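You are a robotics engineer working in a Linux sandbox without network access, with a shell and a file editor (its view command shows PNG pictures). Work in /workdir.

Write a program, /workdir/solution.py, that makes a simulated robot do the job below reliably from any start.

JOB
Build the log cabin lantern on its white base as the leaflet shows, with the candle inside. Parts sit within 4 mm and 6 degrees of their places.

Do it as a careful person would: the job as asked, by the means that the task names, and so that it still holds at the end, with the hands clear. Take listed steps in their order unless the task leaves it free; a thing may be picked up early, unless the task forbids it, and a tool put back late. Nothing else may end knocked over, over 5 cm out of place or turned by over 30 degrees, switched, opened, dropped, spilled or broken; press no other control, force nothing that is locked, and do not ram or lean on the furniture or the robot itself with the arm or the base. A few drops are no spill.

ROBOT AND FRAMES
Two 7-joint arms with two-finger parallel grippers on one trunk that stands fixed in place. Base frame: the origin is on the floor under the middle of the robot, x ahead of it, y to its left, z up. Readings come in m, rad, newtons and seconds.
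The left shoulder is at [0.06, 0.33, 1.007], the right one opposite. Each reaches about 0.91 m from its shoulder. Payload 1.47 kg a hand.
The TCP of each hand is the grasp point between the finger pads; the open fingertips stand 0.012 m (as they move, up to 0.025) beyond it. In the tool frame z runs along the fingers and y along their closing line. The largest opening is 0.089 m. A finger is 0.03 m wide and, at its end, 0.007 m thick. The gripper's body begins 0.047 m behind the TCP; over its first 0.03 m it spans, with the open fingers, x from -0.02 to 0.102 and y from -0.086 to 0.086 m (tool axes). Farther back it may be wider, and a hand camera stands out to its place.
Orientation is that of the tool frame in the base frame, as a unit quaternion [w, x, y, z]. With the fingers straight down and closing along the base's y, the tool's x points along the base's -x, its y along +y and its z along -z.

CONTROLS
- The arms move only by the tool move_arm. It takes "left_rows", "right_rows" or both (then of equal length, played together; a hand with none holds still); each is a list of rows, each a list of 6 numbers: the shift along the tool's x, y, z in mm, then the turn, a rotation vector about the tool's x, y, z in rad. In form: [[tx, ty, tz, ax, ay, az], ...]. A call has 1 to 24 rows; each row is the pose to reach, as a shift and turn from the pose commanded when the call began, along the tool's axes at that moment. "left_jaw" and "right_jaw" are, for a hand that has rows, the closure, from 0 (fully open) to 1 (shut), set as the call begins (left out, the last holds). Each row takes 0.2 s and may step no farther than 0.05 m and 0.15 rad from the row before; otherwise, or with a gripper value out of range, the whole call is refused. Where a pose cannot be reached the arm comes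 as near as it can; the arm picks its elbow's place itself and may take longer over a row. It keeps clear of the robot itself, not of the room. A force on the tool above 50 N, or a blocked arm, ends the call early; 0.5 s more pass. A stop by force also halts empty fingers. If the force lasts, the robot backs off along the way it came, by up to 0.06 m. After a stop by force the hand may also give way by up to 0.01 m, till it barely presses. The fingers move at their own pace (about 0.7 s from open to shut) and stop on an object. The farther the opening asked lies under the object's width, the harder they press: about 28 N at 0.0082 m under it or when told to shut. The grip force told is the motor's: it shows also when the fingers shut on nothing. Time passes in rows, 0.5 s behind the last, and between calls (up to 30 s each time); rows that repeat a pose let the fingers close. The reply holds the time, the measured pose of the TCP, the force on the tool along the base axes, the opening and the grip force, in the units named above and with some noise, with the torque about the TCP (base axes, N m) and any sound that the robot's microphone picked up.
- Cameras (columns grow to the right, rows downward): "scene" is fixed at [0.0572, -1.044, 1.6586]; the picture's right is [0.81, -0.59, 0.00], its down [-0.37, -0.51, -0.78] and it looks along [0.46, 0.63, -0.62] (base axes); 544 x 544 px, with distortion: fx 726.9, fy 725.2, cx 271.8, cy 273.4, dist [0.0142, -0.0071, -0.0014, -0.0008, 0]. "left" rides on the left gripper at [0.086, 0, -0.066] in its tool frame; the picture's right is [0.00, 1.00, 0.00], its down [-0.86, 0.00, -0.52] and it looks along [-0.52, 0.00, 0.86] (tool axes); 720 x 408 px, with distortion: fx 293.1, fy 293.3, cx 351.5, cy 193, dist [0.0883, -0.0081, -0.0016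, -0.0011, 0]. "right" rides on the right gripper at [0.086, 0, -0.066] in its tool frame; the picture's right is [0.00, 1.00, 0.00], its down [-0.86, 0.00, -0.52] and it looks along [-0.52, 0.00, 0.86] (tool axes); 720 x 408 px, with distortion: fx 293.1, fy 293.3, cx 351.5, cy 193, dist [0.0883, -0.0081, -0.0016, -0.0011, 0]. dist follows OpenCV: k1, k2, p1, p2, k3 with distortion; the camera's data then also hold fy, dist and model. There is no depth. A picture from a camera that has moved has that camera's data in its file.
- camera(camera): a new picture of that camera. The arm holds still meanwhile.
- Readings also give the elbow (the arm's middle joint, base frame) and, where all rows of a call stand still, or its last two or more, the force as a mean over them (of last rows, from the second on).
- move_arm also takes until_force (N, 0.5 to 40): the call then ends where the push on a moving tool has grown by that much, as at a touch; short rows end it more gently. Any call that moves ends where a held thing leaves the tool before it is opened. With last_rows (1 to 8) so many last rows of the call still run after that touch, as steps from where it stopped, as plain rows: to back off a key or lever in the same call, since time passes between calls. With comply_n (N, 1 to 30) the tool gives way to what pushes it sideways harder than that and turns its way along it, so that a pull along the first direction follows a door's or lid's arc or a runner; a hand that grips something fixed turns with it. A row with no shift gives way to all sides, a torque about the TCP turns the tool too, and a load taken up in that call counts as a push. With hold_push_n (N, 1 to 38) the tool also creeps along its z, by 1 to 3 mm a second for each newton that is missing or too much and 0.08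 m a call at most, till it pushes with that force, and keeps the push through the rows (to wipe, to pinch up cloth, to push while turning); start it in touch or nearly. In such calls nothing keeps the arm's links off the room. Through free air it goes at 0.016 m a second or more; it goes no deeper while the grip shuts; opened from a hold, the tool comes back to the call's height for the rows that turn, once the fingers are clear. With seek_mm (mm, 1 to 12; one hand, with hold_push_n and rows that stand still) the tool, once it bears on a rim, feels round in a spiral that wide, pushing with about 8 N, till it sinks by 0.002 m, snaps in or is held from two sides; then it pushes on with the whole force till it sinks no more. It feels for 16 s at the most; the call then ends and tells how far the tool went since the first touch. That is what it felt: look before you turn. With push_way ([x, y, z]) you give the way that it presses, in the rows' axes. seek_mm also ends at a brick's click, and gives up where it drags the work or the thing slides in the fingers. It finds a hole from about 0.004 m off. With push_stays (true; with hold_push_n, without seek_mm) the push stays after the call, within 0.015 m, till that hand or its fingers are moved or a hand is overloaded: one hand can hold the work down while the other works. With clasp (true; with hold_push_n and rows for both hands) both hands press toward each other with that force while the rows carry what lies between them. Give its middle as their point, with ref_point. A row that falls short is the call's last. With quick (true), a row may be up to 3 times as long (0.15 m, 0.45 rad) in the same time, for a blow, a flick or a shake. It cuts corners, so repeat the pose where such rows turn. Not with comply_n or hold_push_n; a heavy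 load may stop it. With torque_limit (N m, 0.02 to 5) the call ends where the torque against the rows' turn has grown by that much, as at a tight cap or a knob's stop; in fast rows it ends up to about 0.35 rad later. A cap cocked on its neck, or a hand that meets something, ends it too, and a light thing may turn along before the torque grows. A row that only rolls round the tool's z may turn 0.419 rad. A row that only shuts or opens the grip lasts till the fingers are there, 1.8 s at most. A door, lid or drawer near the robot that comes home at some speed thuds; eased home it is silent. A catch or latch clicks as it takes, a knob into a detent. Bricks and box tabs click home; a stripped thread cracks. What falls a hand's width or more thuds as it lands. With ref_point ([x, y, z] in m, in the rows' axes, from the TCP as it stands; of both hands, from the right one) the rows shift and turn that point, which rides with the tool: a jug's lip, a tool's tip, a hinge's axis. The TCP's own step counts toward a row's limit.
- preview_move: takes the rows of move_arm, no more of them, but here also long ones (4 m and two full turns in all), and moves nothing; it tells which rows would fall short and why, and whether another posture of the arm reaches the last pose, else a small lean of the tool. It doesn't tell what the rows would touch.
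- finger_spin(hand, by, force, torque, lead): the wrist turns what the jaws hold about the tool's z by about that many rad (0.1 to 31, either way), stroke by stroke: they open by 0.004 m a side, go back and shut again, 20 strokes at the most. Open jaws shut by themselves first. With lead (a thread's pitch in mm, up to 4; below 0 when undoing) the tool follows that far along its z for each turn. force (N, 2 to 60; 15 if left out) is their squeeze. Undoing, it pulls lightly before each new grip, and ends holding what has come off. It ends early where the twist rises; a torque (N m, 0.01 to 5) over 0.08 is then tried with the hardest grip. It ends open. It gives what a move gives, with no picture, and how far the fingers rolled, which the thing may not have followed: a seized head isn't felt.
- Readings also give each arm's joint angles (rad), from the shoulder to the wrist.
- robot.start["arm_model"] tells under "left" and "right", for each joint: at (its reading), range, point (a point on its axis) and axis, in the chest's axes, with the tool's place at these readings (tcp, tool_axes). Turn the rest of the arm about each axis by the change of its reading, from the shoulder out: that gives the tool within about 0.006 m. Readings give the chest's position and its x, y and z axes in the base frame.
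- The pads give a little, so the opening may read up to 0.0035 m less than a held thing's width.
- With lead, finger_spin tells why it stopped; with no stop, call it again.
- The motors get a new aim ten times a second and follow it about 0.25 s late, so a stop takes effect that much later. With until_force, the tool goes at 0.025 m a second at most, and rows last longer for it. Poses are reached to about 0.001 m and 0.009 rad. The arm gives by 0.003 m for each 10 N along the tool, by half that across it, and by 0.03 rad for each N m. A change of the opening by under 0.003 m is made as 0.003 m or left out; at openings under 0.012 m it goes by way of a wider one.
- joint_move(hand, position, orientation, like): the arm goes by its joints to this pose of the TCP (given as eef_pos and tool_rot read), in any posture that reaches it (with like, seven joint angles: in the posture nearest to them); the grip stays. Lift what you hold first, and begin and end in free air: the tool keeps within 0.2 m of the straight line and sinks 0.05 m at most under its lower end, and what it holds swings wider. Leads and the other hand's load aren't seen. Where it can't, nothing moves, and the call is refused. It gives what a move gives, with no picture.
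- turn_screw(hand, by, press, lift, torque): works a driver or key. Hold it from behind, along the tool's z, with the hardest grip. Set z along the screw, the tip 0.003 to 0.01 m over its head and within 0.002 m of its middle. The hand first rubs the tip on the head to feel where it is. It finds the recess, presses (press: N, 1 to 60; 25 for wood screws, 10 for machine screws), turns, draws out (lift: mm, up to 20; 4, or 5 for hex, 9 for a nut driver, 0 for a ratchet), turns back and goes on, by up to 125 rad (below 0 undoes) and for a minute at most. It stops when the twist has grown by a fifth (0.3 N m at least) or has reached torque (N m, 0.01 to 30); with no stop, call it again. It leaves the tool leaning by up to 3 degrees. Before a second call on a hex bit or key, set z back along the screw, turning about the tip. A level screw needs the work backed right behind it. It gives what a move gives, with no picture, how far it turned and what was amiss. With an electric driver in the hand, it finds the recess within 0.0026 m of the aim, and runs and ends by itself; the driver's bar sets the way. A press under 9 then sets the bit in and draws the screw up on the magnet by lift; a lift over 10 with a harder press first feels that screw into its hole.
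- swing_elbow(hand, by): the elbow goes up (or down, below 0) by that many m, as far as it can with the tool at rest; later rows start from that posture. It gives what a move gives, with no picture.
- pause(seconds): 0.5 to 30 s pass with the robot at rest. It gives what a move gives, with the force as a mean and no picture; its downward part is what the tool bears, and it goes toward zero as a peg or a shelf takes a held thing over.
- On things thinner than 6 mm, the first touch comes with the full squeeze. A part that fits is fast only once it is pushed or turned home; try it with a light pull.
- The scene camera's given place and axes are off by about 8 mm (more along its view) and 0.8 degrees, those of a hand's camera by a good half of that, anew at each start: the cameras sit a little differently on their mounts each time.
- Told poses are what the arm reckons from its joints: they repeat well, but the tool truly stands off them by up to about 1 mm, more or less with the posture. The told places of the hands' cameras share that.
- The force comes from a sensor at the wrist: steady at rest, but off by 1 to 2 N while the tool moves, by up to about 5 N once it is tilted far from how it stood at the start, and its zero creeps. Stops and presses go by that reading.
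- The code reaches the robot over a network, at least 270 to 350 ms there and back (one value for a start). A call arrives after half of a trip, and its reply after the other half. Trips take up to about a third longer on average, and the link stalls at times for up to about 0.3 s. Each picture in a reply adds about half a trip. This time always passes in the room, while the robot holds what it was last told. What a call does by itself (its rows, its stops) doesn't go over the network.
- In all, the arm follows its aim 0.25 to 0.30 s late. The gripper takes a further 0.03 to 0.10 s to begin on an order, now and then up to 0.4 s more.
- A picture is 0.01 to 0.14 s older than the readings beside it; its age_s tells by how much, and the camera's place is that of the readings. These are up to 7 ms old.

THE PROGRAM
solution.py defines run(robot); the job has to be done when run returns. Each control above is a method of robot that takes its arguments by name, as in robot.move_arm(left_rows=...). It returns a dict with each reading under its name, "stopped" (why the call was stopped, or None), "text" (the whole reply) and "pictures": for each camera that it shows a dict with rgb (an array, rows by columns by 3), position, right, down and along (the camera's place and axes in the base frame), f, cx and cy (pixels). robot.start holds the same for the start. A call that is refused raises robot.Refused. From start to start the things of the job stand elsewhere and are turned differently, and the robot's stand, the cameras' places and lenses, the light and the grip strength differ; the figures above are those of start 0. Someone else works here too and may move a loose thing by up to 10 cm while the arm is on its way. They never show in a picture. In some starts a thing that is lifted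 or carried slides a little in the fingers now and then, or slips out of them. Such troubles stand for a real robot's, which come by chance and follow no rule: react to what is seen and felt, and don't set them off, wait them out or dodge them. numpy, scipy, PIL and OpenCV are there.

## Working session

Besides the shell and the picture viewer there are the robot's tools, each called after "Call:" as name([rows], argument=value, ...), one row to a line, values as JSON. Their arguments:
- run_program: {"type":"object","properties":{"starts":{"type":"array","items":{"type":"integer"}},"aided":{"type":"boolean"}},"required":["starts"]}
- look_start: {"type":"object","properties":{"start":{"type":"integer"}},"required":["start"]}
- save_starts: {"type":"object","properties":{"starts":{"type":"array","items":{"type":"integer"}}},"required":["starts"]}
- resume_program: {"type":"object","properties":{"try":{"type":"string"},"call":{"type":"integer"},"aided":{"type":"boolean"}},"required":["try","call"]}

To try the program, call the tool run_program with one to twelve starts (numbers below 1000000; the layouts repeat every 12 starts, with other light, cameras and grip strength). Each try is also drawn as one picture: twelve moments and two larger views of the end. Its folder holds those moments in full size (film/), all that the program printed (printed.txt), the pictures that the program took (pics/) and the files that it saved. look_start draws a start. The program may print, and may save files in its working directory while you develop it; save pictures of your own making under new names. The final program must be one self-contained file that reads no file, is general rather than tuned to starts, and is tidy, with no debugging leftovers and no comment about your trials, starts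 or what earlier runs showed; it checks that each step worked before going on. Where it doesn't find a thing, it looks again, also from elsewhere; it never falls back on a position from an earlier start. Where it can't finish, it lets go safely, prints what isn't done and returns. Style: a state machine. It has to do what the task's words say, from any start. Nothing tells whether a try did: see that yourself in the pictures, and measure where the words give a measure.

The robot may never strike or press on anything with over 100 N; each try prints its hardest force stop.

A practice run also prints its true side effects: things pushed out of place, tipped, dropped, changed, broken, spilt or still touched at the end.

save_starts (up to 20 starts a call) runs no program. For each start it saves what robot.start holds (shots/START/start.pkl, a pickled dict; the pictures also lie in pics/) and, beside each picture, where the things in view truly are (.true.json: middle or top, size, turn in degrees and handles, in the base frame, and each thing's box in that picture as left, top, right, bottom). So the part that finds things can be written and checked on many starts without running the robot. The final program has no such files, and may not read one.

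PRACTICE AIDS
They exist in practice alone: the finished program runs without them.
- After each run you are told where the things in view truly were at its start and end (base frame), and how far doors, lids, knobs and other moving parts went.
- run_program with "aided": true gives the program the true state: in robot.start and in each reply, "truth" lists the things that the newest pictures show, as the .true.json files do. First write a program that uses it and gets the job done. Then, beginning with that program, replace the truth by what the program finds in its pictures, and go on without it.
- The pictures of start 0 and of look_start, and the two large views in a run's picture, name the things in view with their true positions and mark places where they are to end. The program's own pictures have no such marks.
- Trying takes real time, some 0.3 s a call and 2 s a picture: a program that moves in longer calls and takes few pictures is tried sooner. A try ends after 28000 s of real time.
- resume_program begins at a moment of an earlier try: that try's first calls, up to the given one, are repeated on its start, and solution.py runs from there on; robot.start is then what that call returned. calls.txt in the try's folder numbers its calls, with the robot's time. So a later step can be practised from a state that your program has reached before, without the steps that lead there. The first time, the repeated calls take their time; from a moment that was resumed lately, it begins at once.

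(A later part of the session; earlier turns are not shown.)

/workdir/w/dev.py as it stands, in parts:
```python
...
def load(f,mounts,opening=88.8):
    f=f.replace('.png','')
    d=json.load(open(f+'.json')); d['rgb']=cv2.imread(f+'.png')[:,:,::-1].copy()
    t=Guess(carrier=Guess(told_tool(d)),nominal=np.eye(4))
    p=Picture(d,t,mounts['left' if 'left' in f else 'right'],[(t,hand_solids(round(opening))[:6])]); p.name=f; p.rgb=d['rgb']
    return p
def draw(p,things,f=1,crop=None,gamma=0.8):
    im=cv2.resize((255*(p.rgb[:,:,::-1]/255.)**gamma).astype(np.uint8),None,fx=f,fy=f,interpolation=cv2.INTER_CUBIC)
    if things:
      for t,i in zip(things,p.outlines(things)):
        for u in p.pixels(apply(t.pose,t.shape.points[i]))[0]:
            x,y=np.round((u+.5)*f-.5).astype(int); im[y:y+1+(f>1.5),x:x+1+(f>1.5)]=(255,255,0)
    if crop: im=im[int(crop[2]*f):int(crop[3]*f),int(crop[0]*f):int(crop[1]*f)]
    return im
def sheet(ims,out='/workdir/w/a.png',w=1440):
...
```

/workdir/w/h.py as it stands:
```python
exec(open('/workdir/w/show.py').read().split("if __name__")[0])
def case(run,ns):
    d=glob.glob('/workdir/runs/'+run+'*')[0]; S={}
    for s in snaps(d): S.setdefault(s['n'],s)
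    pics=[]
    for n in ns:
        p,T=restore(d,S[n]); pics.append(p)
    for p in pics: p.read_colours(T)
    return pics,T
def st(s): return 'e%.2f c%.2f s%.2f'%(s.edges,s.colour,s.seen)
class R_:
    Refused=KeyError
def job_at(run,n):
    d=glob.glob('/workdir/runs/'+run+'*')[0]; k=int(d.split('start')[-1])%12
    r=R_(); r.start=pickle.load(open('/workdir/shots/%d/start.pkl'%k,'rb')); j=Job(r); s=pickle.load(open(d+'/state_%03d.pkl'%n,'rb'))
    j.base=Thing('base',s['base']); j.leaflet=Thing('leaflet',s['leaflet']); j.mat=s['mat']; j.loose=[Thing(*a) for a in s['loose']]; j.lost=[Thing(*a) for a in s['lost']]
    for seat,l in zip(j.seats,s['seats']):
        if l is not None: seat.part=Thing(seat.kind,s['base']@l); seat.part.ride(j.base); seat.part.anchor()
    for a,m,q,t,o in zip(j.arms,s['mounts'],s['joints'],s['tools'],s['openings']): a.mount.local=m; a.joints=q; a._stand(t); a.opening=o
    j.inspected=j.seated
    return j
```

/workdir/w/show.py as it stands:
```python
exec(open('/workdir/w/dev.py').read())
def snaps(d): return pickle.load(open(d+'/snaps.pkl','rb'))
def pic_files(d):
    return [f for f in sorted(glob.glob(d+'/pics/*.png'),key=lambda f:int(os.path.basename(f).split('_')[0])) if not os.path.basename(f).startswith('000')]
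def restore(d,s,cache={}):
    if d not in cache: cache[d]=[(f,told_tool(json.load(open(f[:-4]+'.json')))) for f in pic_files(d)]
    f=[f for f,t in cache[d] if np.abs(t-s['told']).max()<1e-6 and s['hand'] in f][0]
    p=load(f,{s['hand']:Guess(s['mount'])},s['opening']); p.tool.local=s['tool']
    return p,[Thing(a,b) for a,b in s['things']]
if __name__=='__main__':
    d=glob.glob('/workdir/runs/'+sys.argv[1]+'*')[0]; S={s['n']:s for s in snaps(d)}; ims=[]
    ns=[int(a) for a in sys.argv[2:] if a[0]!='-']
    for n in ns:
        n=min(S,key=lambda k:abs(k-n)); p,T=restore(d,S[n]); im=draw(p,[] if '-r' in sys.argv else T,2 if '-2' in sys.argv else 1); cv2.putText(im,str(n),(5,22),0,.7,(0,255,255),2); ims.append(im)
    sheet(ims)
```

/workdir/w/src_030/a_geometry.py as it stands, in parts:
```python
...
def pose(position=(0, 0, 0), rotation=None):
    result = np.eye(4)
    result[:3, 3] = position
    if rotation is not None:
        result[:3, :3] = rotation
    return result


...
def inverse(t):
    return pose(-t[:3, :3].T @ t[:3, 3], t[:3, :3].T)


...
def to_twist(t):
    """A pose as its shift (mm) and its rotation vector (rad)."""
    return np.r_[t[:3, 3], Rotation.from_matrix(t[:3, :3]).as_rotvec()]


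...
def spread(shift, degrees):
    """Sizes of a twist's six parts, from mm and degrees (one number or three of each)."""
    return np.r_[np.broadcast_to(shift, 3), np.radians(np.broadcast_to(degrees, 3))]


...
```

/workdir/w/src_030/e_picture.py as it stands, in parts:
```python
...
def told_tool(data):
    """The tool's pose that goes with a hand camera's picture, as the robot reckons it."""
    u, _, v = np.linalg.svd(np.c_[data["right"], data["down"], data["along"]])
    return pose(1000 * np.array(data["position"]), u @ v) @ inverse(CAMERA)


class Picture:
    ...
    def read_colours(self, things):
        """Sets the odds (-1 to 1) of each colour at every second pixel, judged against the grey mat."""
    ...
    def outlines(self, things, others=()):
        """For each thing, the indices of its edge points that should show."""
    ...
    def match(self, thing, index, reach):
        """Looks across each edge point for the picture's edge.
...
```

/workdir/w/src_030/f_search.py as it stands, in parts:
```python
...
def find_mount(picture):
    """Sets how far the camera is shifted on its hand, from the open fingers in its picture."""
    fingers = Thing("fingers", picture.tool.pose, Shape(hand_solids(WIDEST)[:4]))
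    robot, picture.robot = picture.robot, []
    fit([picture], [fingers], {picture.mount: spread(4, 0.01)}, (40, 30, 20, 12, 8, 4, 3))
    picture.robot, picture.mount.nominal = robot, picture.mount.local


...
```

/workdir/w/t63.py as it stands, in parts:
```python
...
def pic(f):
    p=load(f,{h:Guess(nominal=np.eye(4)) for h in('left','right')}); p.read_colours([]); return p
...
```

View /workdir/w/a.png

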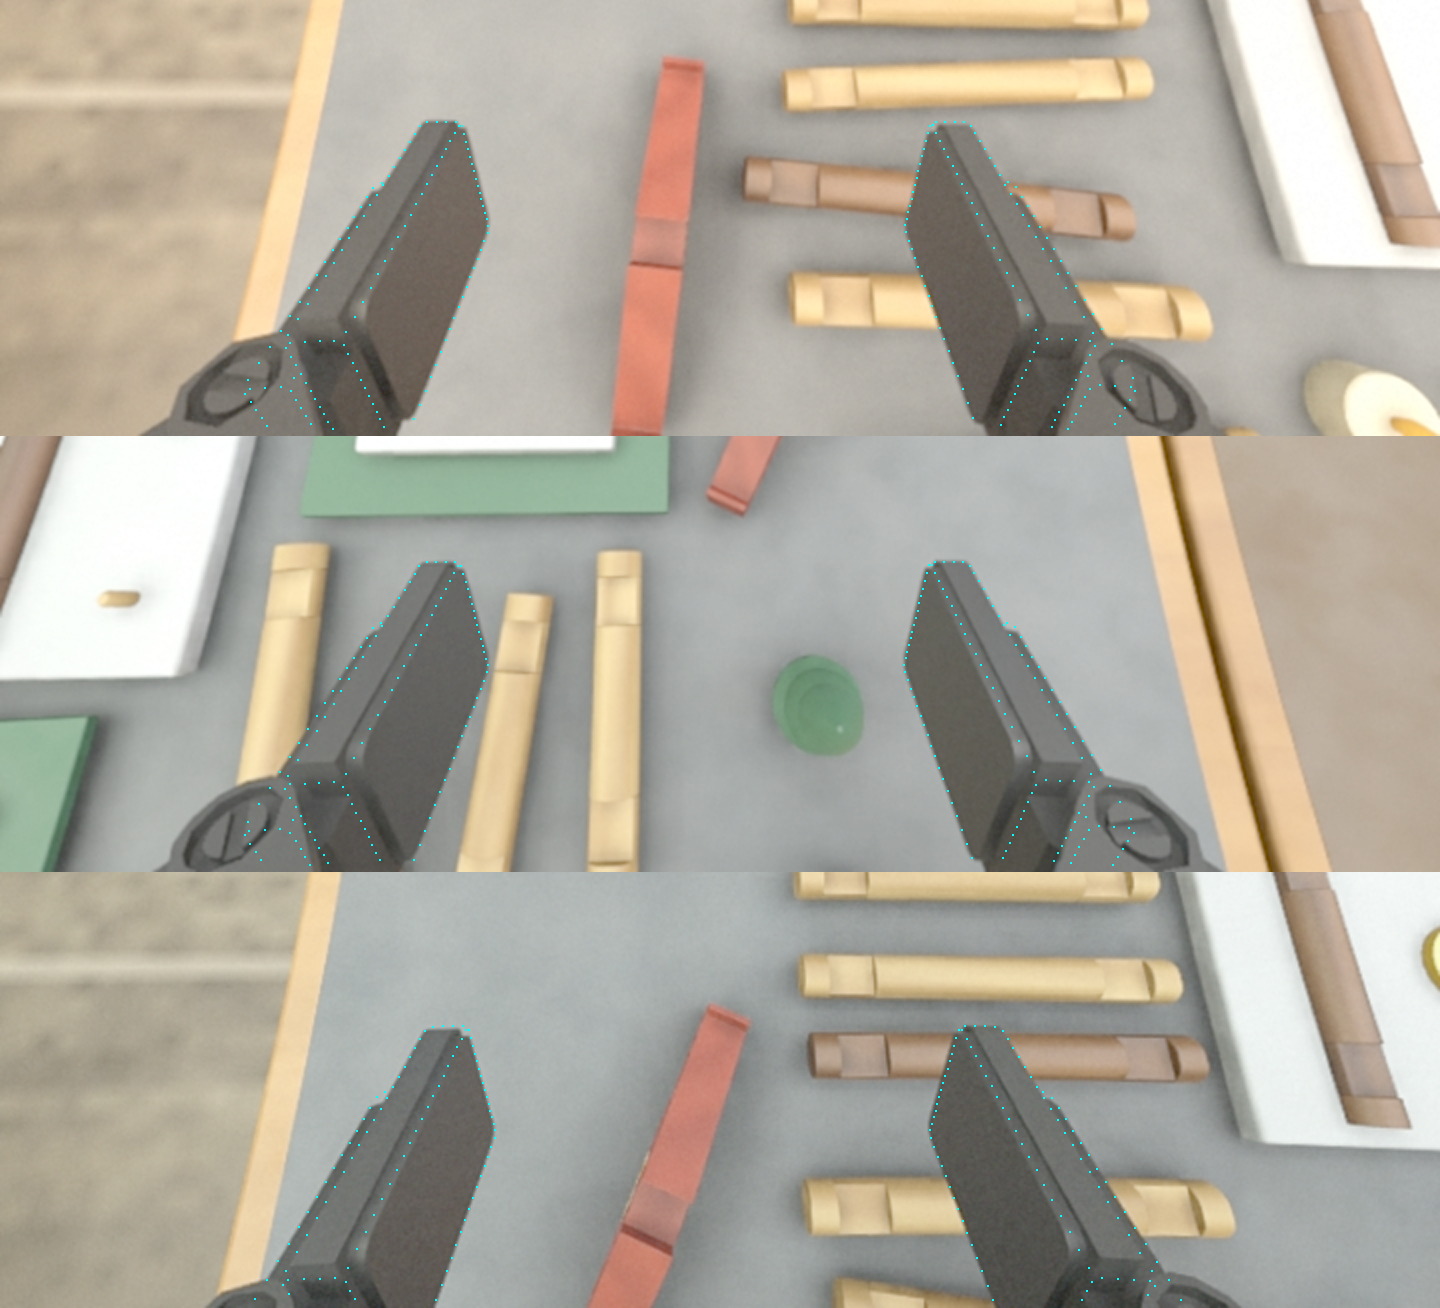

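```bash
cd /workdir && cat > w/t68.py <<'E'
exec(open('/workdir/w/t63.py').read().split("if __name__")[0])
for run,h in (('030_start107','left'),('030_start106','left')):
    d='/workdir/runs/'+run; S=snaps(d); g=[f for f in pic_files(d)[:8] if h in f]
    p=pic(g[2]); find_mount(p); m0=p.mount.local
    print(run,m0[:3,3]); done=set()
    for s in S:
        if s['hand']!=h or s['n'] in done or s['n']<25 or s['n']>200: continue
        done.add(s['n']); p,T=restore(d,s); p.read_colours(T)
        cam=p.pose; told=s['told']@m0@CAMERA
        ds=[np.linalg.norm(t.middle-cam[:3,3]) for t in T]
        print(s['n'],'tool z',s['told'][2,3].round(),'cam-told world',cam[:3,3]-told[:3,3],'along %.1f'%((cam[:3,3]-told[:3,3])@cam[:3,2]),'view',cam[:3,2],'nearest %.0f'%min(ds),'held' if s['held'] else '')
E
OMP_NUM_THREADS=1 python3 w/t68.py
```

```text
030_start107 [ 5.58  1.56 -7.2 ]
49 tool z 799.0 cam-told world [-1.23  0.83  5.69] along -5.8 view [ 0.17  0.06 -0.98] nearest 166 
55 tool z 826.0 cam-told world [-0.71  1.03  5.57] along -5.6 view [ 0.17  0.02 -0.98] nearest 134 held
57 tool z 801.0 cam-told world [-0.88  1.43  5.77] along -5.8 view [ 0.19  0.02 -0.98] nearest 134 held
65 tool z 814.0 cam-told world [-1.07  1.19  5.74] along -5.8 view [ 0.19  0.03 -0.98] nearest 155 
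68 tool z 794.0 cam-told world [ 0.34 -0.87  5.8 ] along -5.7 view [ 0.03  0.35 -0.93] nearest 152 
74 tool z 820.0 cam-told world [-0.01 -0.4   5.69] along -5.5 view [-0.    0.35 -0.94] nearest 129 held
76 tool z 797.0 cam-told world [ 0.07 -0.52  5.88] along -5.7 view [-0.01  0.36 -0.93] nearest 129 held
85 tool z 810.0 cam-told world [ 0.18 -0.32  5.88] along -5.6 view [-0.01  0.37 -0.93] nearest 156 
89 tool z 868.0 cam-told world [-5.9  -0.54  1.54] along -5.8 view [ 0.86 -0.03 -0.52] nearest 227 
93 tool z 877.0 cam-told world [-2.65  5.78  1.44] along -6.1 view [ 0.46 -0.72 -0.53] nearest 231 
149 tool z 803.0 cam-told world [ 0.31 -0.68  5.42] along -5.3 view [ 0.    0.36 -0.93] nearest 164 
156 tool z 842.0 cam-told world [ 0.08 -0.61  5.73] along -5.6 view [-0.    0.35 -0.94] nearest 130 held
158 tool z 818.0 cam-told world [ 0.21 -0.72  5.72] along -5.6 view [-0.01  0.35 -0.94] nearest 130 held
169 tool z 838.0 cam-told world [ 0.19 -0.37  5.72] along -5.5 view [-0.01  0.36 -0.93] nearest 130 held
171 tool z 818.0 cam-told world [ 0.22 -0.21  5.64] along -5.3 view [-0.01  0.36 -0.93] nearest 130 held
182 tool z 838.0 cam-told world [ 0.23 -0.74  5.62] along -5.5 view [-0.01  0.36 -0.93] nearest 130 held
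184 tool z 818.0 cam-told world [ 0.08 -0.61  5.5 ] along -5.4 view [-0.01  0.36 -0.93] nearest 130 held
192 tool z 842.0 cam-told world [-0.16 -0.33  5.72] along -5.5 view [-0.01  0.35 -0.94] nearest 164 
196 tool z 869.0 cam-told world [-5.63 -0.1   1.25] along -5.5 view [ 0.85 -0.03 -0.52] nearest 228 
200 tool z 877.0 cam-told world [-2.66  5.84  1.63] along -6.3 view [ 0.45 -0.72 -0.53] nearest 232 
030_start106 [ 7.3  -1.72 -0.66]
27 tool z 804.0 cam-told world [1.35 0.77 0.59] along -0.7 view [-0.26  0.26 -0.93] nearest 150 
32 tool z 830.0 cam-told world [1.18 0.91 0.9 ] along -0.9 view [-0.26  0.26 -0.93] nearest 124 held
34 tool z 803.0 cam-told world [1.3  0.46 0.5 ] along -0.7 view [-0.25  0.25 -0.93] nearest 124 held
38 tool z 817.0 cam-told world [1.01 0.45 0.99] along -1.1 view [-0.26  0.25 -0.93] nearest 148 
42 tool z 872.0 cam-told world [-0.23  1.1   0.47] along -0.5 view [ 0.85 -0.04 -0.52] nearest 242 
46 tool z 881.0 cam-told world [1.05 1.79 2.15] along -2.0 view [ 0.45 -0.72 -0.54] nearest 232 
50 tool z 803.0 cam-told world [1.13 0.47 1.21] along -1.2 view [ 0.08 -0.14 -0.99] nearest 165 
55 tool z 830.0 cam-told world [ 0.87 -0.06  1.13] along -1.0 view [ 0.09 -0.15 -0.98] nearest 132 held
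57 tool z 803.0 cam-told world [ 0.76 -0.18  1.34] along -1.2 view [ 0.12 -0.15 -0.98] nearest 132 held
61 tool z 817.0 cam-told world [ 0.77 -0.11  1.4 ] along -1.3 view [ 0.12 -0.15 -0.98] nearest 158 
64 tool z 803.0 cam-told world [ 0.88 -0.16  0.69] along -0.6 view [ 0.12  0.38 -0.92] nearest 156 
71 tool z 829.0 cam-told world [ 0.69 -0.57  0.58] along -0.6 view [ 0.16  0.37 -0.92] nearest 131 held
73 tool z 806.0 cam-told world [ 1.02 -0.65  0.08] along -0.2 view [ 0.16  0.37 -0.92] nearest 131 held
77 tool z 819.0 cam-told world [ 0.86 -0.73  0.1 ] along -0.2 view [ 0.17  0.37 -0.91] nearest 156 
81 tool z 872.0 cam-told world [-0.27  0.65  0.6 ] along -0.6 view [ 0.85 -0.04 -0.52] nearest 243 
85 tool z 881.0 cam-told world [1.13 1.64 2.08] along -1.8 view [ 0.45 -0.72 -0.54] nearest 232 
126 tool z 803.0 cam-told world [0.76 0.64 1.23] along -1.2 view [ 0.08 -0.14 -0.99] nearest 165 
132 tool z 851.0 cam-told world [0.7  0.15 1.33] along -1.3 view [ 0.09 -0.15 -0.98] nearest 132 held
134 tool z 824.0 cam-told world [0.82 0.18 1.38] along -1.3 view [ 0.09 -0.15 -0.98] nearest 131 held
138 tool z 839.0 cam-told world [0.61 0.01 1.34] along -1.3 view [ 0.08 -0.15 -0.99] nearest 163 
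141 tool z 800.0 cam-told world [0.72 0.09 0.5 ] along -0.4 view [ 0.    0.37 -0.93] nearest 145 
148 tool z 848.0 cam-told world [ 0.97 -0.44  0.22] along -0.4 view [-0.    0.37 -0.93] nearest 129 held
150 tool z 823.0 cam-told world [ 0.92 -0.72  0.35] along -0.6 view [-0.    0.37 -0.93] nearest 129 held
155 tool z 837.0 cam-told world [ 0.84 -0.87  0.44] along -0.7 view [-0.    0.37 -0.93] nearest 150 
159 tool z 873.0 cam-told world [-0.24  0.87  0.46] along -0.5 view [ 0.85 -0.04 -0.52] nearest 243 
163 tool z 881.0 cam-told world [1.18 1.41 1.71] along -1.4 view [ 0.45 -0.72 -0.53] nearest 232 
```

```bash
cd /workdir && cat > w/t69.py <<'E'
exec(open('/workdir/w/t63.py').read().split("if __name__")[0])
ims=[]
for run,h,ns in (('030_start107','left',(49,68,149)),('030_start106','left',(50,64))):
    d='/workdir/runs/'+run; S=snaps(d); g=[f for f in pic_files(d)[:8] if h in f]
    p=pic(g[2]); find_mount(p); m0=p.mount.local
    for n in ns:
        s=[s for s in S if s['n']==n][0]; p,T=restore(d,s); p.read_colours(T)
        if n in(49,68): ims.append(draw(p,T,2))
        for t in T:
            if t.kind=='leaflet' or len(p.outlines([t],T)[0])<60: continue
            was=t.pose; fit([p],[t],{t:spread(6,(.01,.01,2))},(3,2,2,1.5,1.5),T)
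            print(run,n,t.kind,'dist %.0f'%np.linalg.norm(t.middle-p.pose[:3,3]),'z %.1f -> %.1f'%(was[2,3],t.pose[2,3])); t.put(was)
sheet(ims)
E
OMP_NUM_THREADS=1 python3 w/t69.py
```

```text
030_start107 49 pale log dist 172 z 739.0 -> 739.4
030_start107 49 pale log dist 190 z 739.1 -> 740.2
030_start107 49 dark log dist 166 z 739.1 -> 738.7
030_start107 68 pale log dist 181 z 739.5 -> 738.5
030_start107 68 pale log dist 151 z 739.4 -> 739.7
030_start107 68 dark log dist 157 z 739.0 -> 738.9
030_start107 68 pale log dist 183 z 739.1 -> 738.4
030_start107 68 pale log dist 161 z 739.1 -> 739.0
030_start107 149 pale log dist 165 z 739.0 -> 738.6
030_start107 149 pale log dist 173 z 739.0 -> 738.9
030_start106 50 base dist 311 z 740.2 -> 740.2
030_start106 50 dark log dist 165 z 739.6 -> 739.7
030_start106 50 pale log dist 196 z 739.8 -> 739.9
030_start106 50 dark log dist 228 z 740.0 -> 739.9
030_start106 50 pale log dist 173 z 739.7 -> 739.7
030_start106 50 pale log dist 174 z 739.9 -> 739.9
030_start106 50 pale log dist 197 z 739.8 -> 739.8
030_start106 64 pale log dist 162 z 739.8 -> 739.7
030_start106 64 dark log dist 156 z 739.9 -> 739.9
030_start106 64 pale log dist 182 z 739.8 -> 740.3
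```

View /workdir/w/a.png

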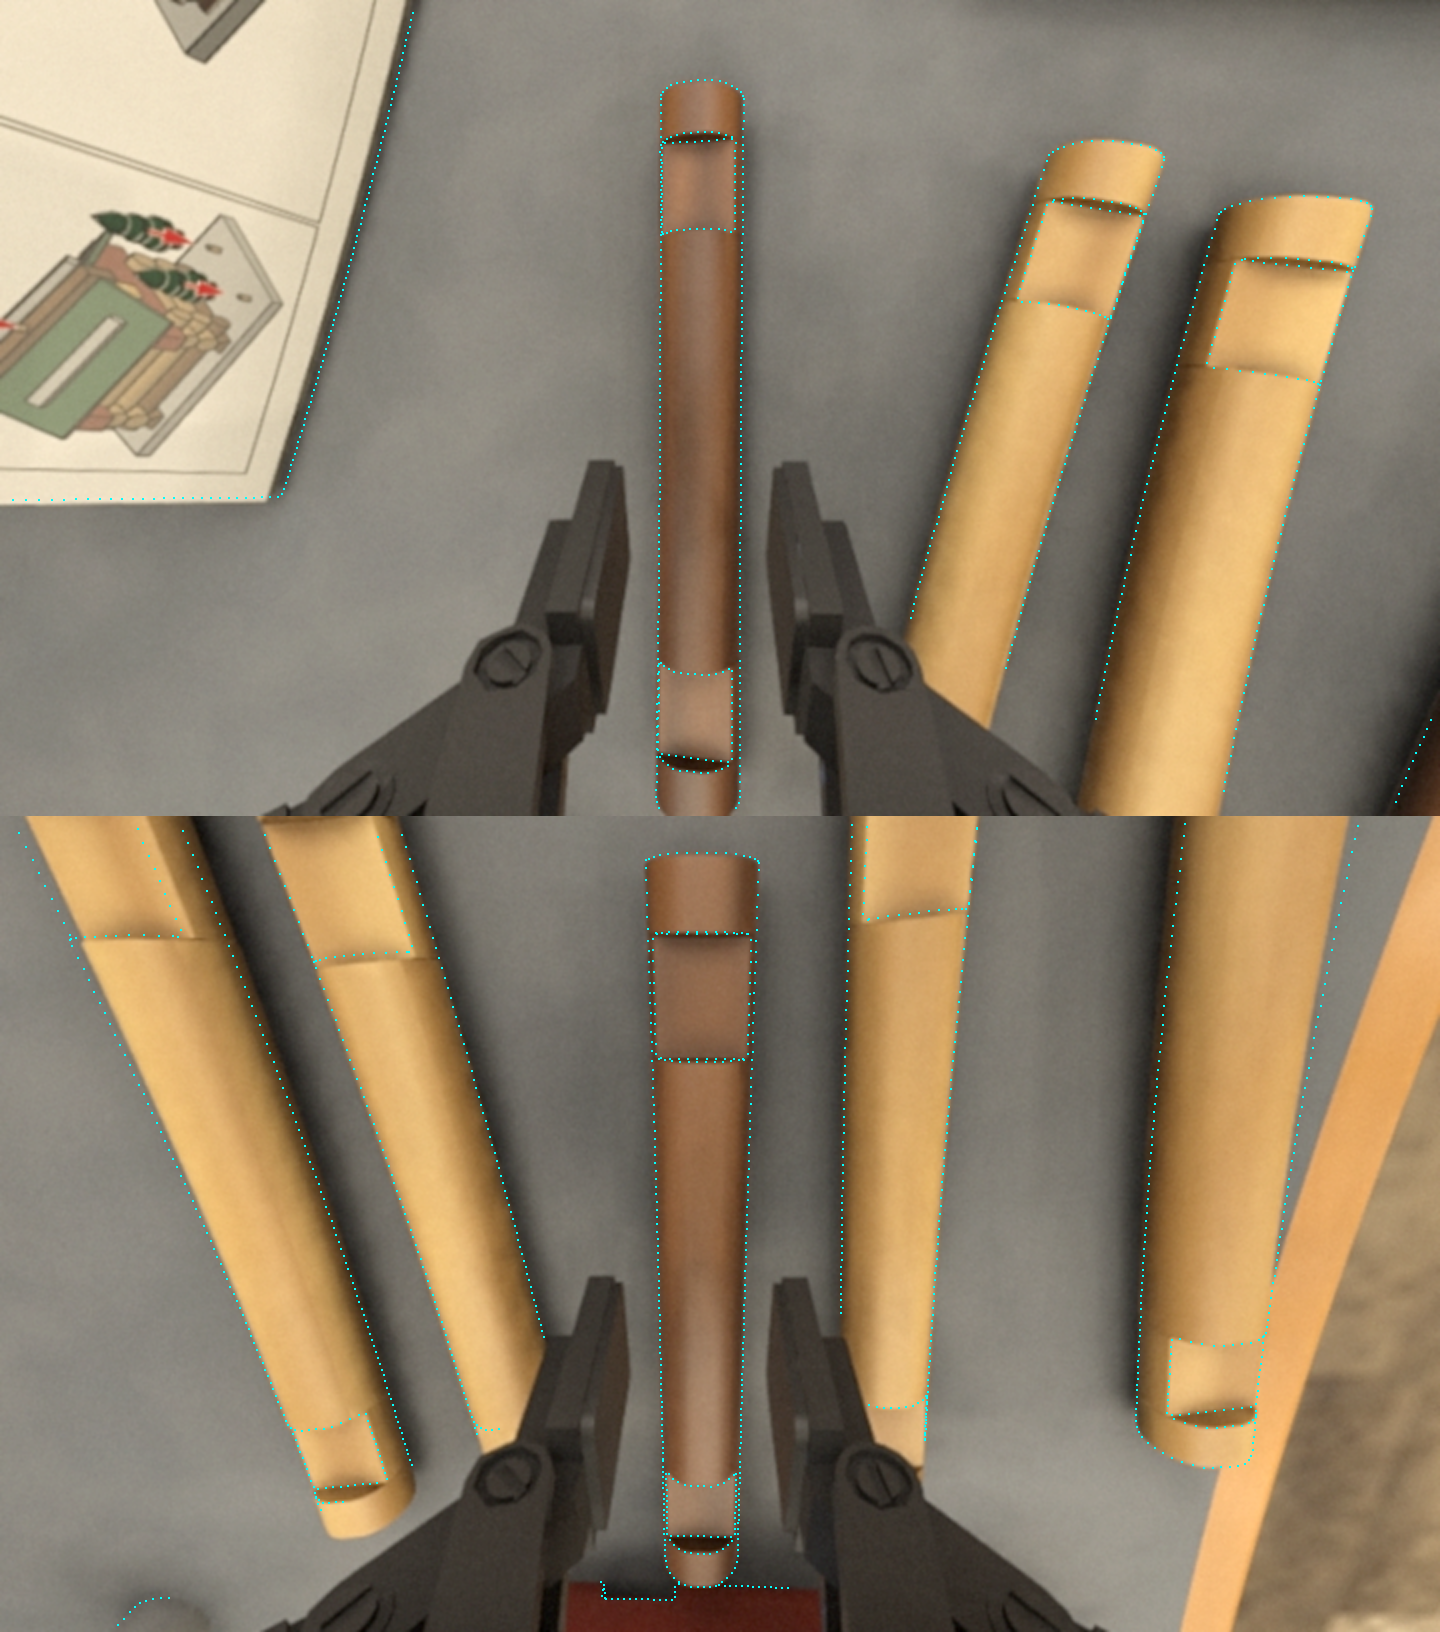

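```bash
cd /workdir && cat > w/t70.py <<'E'
exec(open('/workdir/w/h.py').read())
seen=set()
for d in sorted(glob.glob('/workdir/runs/0*'))[::-1]:
    k=d.split('start')[1]
    if k in seen or not os.path.exists(d+'/snaps.pkl') or d.split('/')[-1]<'016': continue
    seen.add(k); pos={}
    for l in open(d+'/log.txt'):
        m=re.match(r'\s*\d+\s+(\d+)\s+(join|move) ([lr]) \d+ \[(.*?)\]',l)
        if m: pos[int(m[1])]=(m[3],np.array(m[4].split(),float))
    out={'l':[],'r':[]}
    for s in snaps(d):
        if s['n']-1 in pos and pos[s['n']-1][0]==s['hand'][0]: out[s['hand'][0]].append(s['told'][:3,:3].T@(s['told'][:3,3]-pos[s['n']-1][1]))
    print(k,*['%s %s sd %s'%(h,np.median(v,0),np.std(v,0)) for h,v in out.items() if v])
E
OMP_NUM_THREADS=1 python3 w/t70.py; cat runs/030_start107/pics/000_left.json; echo; cat runs/030_start106/pics/000_left.json
```

```text
107 l [-2.27  0.09  3.44] sd [0.55 0.45 0.33] r [ 0.23 -0.05 -0.25] sd [0.38 0.36 0.31]
106 l [ 1.28  0.56 -1.25] sd [0.56 0.36 0.56] r [ 0.16  0.03 -0.03] sd [0.28 0.25 0.26]
105 l [ 1.6  -0.01 -0.96] sd [0.47 0.77 0.79] r [-0.06  0.16  0.34] sd [0.35 0.32 0.32]
104 l [ 1.16 -0.43 -1.21] sd [0.62 0.43 0.63] r [ 0.37 -0.16 -0.07] sd [0.31 0.3  0.31]
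103 l [ 1.02  0.59 -1.22] sd [0.55 0.4  0.53] r [ 0.08  0.06 -0.24] sd [0.32 0.38 0.37]
102 l [ 1.27  0.18 -1.08] sd [0.5  0.52 0.59] r [ 0.22  0.09 -0.2 ] sd [0.34 0.37 0.3 ]
101 l [ 1.4   0.26 -1.02] sd [0.53 0.57 0.62] r [ 0.16  0.06 -0.16] sd [0.3  0.36 0.3 ]
100 l [ 0.53  0.2  -1.49] sd [0.48 0.54 0.35] r [ 0.14 -0.   -0.09] sd [0.32 0.34 0.39]
20 l [ 1.05 -0.63 -0.66] sd [0.27 0.47 0.2 ] r [ 0.29 -0.08 -0.09] sd [0.32 0.26 0.3 ]
17 l [ 1.2  -0.32 -0.77] sd [0.37 0.43 0.42] r [ 0.07 -0.26 -0.16] sd [0.13 0.16 0.2 ]
16 l [ 1.58  0.33 -0.48] sd [0.24 0.29 0.21] r [0.11 0.06 0.  ] sd [0.25 0.26 0.32]
12 l [ 1.31  0.47 -0.65] sd [0.24 0.47 0.28] r [ 0.07  0.05 -0.14] sd [0.3  0.15 0.44]
19 l [ 1.16  0.87 -0.97] sd [0.72 0.47 0.59] r [ 0.13  0.32 -0.39] sd [0.34 0.31 0.33]
18 l [ 0.62  0.56 -1.26] sd [0.66 0.18 0.68] r [ 0.14  0.04 -0.12] sd [0.25 0.15 0.37]
15 l [ 0.61  0.44 -1.51] sd [0.61 0.42 0.53] r [ 0.01  0.27 -0.25] sd [0.35 0.35 0.48]
14 l [ 0.81  0.55 -1.05] sd [0.49 0.51 0.45] r [ 0.14  0.14 -0.21] sd [0.43 0.32 0.33]
13 l [ 1.12 -0.53 -1.37] sd [0.71 0.38 0.47] r [ 0.07 -0.12 -0.12] sd [0.27 0.37 0.31]
9 l [0.25 0.3  0.38] sd [0.47 0.37 0.38] r [ 0.23  0.15 -0.1 ] sd [0.27 0.3  0.3 ]
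8 l [ 1.46 -0.04 -0.59] sd [0.39 0.5  0.6 ] r [ 0.31  0.09 -0.04] sd [0.33 0.38 0.27]
7 l [ 0.83  0.2  -1.16] sd [0.42 0.49 0.37] r [ 0.15  0.01 -0.17] sd [0.28 0.46 0.32]
6 l [-0.05 -0.01  0.07] sd [0.52 0.5  0.39] r [ 0.03  0.05 -0.38] sd [0.3  0.4  0.38]
11 l [ 0.73  0.07 -1.2 ] sd [0.43 0.48 0.29] r [ 0.24 -0.12 -0.13] sd [0.27 0.31 0.3 ]
10 l [ 0.61  0.03 -1.09] sd [0.4  0.44 0.36] r [ 0.13 -0.07 -0.26] sd [0.26 0.42 0.33]
3 l [ 1.16  0.66 -1.24] sd [0.25 0.23 0.42] r [ 0.25  0.15 -0.06] sd [0.3  0.28 0.28]
5 l [ 1.49  0.56 -0.84] sd [0.45 0.61 0.62] r [ 0.04  0.14 -0.09] sd [0.31 0.36 0.31]
4 l [ 1.64 -0.49 -0.72] sd [0.59 0.35 0.52] r [ 0.23 -0.09 -0.  ] sd [0.3  0.29 0.32]
2 l [ 1.14 -0.51 -1.46] sd [0.41 0.55 0.36] r [ 0.01 -0.1   0.04] sd [0.27 0.37 0.4 ]
1 l [ 0.57  0.1  -1.28] sd [0.49 0.53 0.36] r [ 0.14 -0.09 -0.3 ] sd [0.26 0.31 0.27]
0 l [ 1.22  0.2  -0.51] sd [0.29 0.34 0.54] r [ 0.22 -0.02 -0.16] sd [0.25 0.26 0.28]
34 l [ 1.58  0.08 -0.92] sd [0.36 0.56 0.64] r [ 0.15  0.12 -0.11] sd [0.35 0.36 0.34]
32 l [ 0.75  0.41 -1.29] sd [0.51 0.32 0.31] r [ 0.43  0.02 -0.07] sd [0.25 0.31 0.38]
31 l [ 1.82 -0.24 -0.79] sd [0.64 0.4  0.63] r [ 0.32 -0.05 -0.03] sd [0.32 0.32 0.33]
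30 l [ 1.15 -0.54 -1.11] sd [0.59 0.6  0.63] r [ 0.25 -0.04 -0.04] sd [0.3  0.39 0.38]
29 l [ 0.52  0.01 -1.22] sd [0.51 0.39 0.28] r [ 0.12 -0.11 -0.21] sd [0.35 0.28 0.32]
28 l [ 0.78 -0.26 -0.89] sd [0.66 0.25 0.5 ] r [ 0.3  -0.01 -0.14] sd [0.33 0.32 0.27]
26 l [ 0.7  -0.49 -1.49] sd [0.76 0.5  0.5 ] r [ 0.17 -0.11 -0.02] sd [0.31 0.34 0.29]
24 l [ 1.06  0.36 -0.9 ] sd [0.31 0.41 0.62] r [ 0.19  0.07 -0.09] sd [0.39 0.28 0.29]
35 l [ 0.86  0.36 -1.27] sd [0.39 0.3  0.39] r [ 0.21  0.08 -0.06] sd [0.3  0.29 0.36]
33 l [ 0.74 -0.53 -1.34] sd [0.66 0.48 0.45] r [ 0.27 -0.14 -0.03] sd [0.36 0.34 0.42]
27 l [ 0.89 -0.47 -1.32] sd [0.67 0.44 0.51] r [ 0.14 -0.13 -0.13] sd [0.41 0.25 0.35]
25 l [ 1.01  0.56 -1.36] sd [0.55 0.36 0.42] r [ 0.05 -0.06 -0.15] sd [0.53 0.35 0.42]
{"position": [0.3584, 0.1362, 1.1169], "right": [0.001, 1.0, -0.0005], "down": [0.8565, -0.0006, 0.5162], "along": [0.5162, -0.0009, -0.8565], "f": 293.1, "cx": 351.5, "cy": 193.0, "fy": 293.3, "dist": [0.0883, -0.0081, -0.0016, -0.0011, 0], "model": "radial", "age_s": 0.047}
{"position": [0.2862, 0.1194, 1.1483], "right": [0.0034, 1.0, 0.0015], "down": [0.8546, -0.0038, 0.5193], "along": [0.5194, -0.0005, -0.8546], "f": 293.1, "cx": 351.5, "cy": 193.0, "fy": 293.3, "dist": [0.0883, -0.0081, -0.0016, -0.0011, 0], "model": "radial", "age_s": 0.107}
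```

Call:
save_starts(starts=[107,106])

```text
shots/107: start.pkl, pics/000_scene.true.json, pics/000_right.true.json, pics/000_left.true.json
shots/106: start.pkl, pics/000_scene.true.json, pics/000_right.true.json, pics/000_left.true.json
```

```bash
cd /workdir && cat > w/t71.py <<'E'
exec(open('/workdir/w/h.py').read())
for d in sorted(glob.glob('/workdir/shots/*'),key=lambda d:int(d.split('/')[-1])):
    s=pickle.load(open(d+'/start.pkl','rb')); o=[]
    for h in('left','right'):
        R=Rotation.from_quat(np.roll(s[h+'_tool_rot'],-1)).as_matrix(); t=pose(1000*np.array(s[h+'_eef_pos']),R)
        o.append(to_twist(inverse(t)@told_tool(s['pictures'][h]))*[1,1,1,57.3,57.3,57.3])
    print(d.split('/')[-1],*o)
print(s['left_tool_rot'],s['left_eef_pos'],{k:v for k,v in s['pictures']['left'].items() if k!='rgb'})
E
OMP_NUM_THREADS=1 python3 w/t71.py
```

```text
0 [ 0.3  -0.34 -0.9   0.04  0.    0.06] [ 0.57 -0.22 -0.24  0.   -0.03  0.03]
1 [ 1.07  0.49 -1.34  0.02 -0.03  0.01] [ 0.53 -0.25 -0.36 -0.02  0.03  0.02]
2 [ 0.42  0.79 -1.78 -0.02 -0.1   0.02] [ 0.19  0.14 -0.02 -0.04 -0.13 -0.02]
3 [ 0.8  -0.28 -1.65 -0.13  0.06 -0.05] [ 0.41  0.09  0.21 -0.08  0.01 -0.12]
4 [ 0.43  0.24 -1.   -0.03 -0.06 -0.07] [ 0.32  0.23 -0.01  0.02 -0.07 -0.08]
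5 [ 0.32 -0.63 -1.61  0.04 -0.07 -0.06] [ 0.51  0.19  0.28  0.04 -0.08 -0.07]
6 [ 0.04  0.3   0.55  0.06  0.04 -0.09] [ 0.77 -0.27 -0.03  0.03 -0.02 -0.04]
7 [ 0.78  0.13 -1.06  0.06 -0.1  -0.05] [ 0.33 -0.35 -0.12  0.02 -0.03  0.04]
8 [-0.4  -0.48 -1.03  0.01 -0.08  0.05] [ 0.17  0.04 -0.08  0.04 -0.12  0.03]
9 [-0.12 -0.55  0.04 -0.01 -0.1  -0.08] [ 0.31  0.33 -0.15  0.04 -0.16 -0.1 ]
10 [ 0.81  0.14 -1.41 -0.01 -0.08 -0.  ] [ 0.48 -0.06 -0.12 -0.   -0.01  0.04]
11 [ 0.99  0.33 -1.25 -0.04 -0.1   0.01] [ 0.1   0.09 -0.26 -0.07 -0.06  0.04]
106 [ 0.95 -0.6  -1.71  0.03 -0.09 -0.15] [ 0.18  0.09  0.14 -0.02 -0.1  -0.04]
107 [-2.    0.18  3.5   0.03  0.    0.06] [ 0.55 -0.28 -0.    0.02 -0.02  0.04]
[0.0, 0.0, 1.0, 0.0] [0.4424, 0.1359, 1.0544] {'position': array([0.36, 0.14, 1.12]), 'right': array([ 0.,  1., -0.]), 'down': array([ 0.86, -0.  ,  0.52]), 'along': array([ 0.52, -0.  , -0.86]), 'f': 293.1, 'cx': 351.5, 'cy': 193.0, 'fy': 293.3, 'dist': array([ 0.09, -0.01, -0.  , -0.  ,  0.  ]), 'model': 'radial', 'age_s': 0.047}
```

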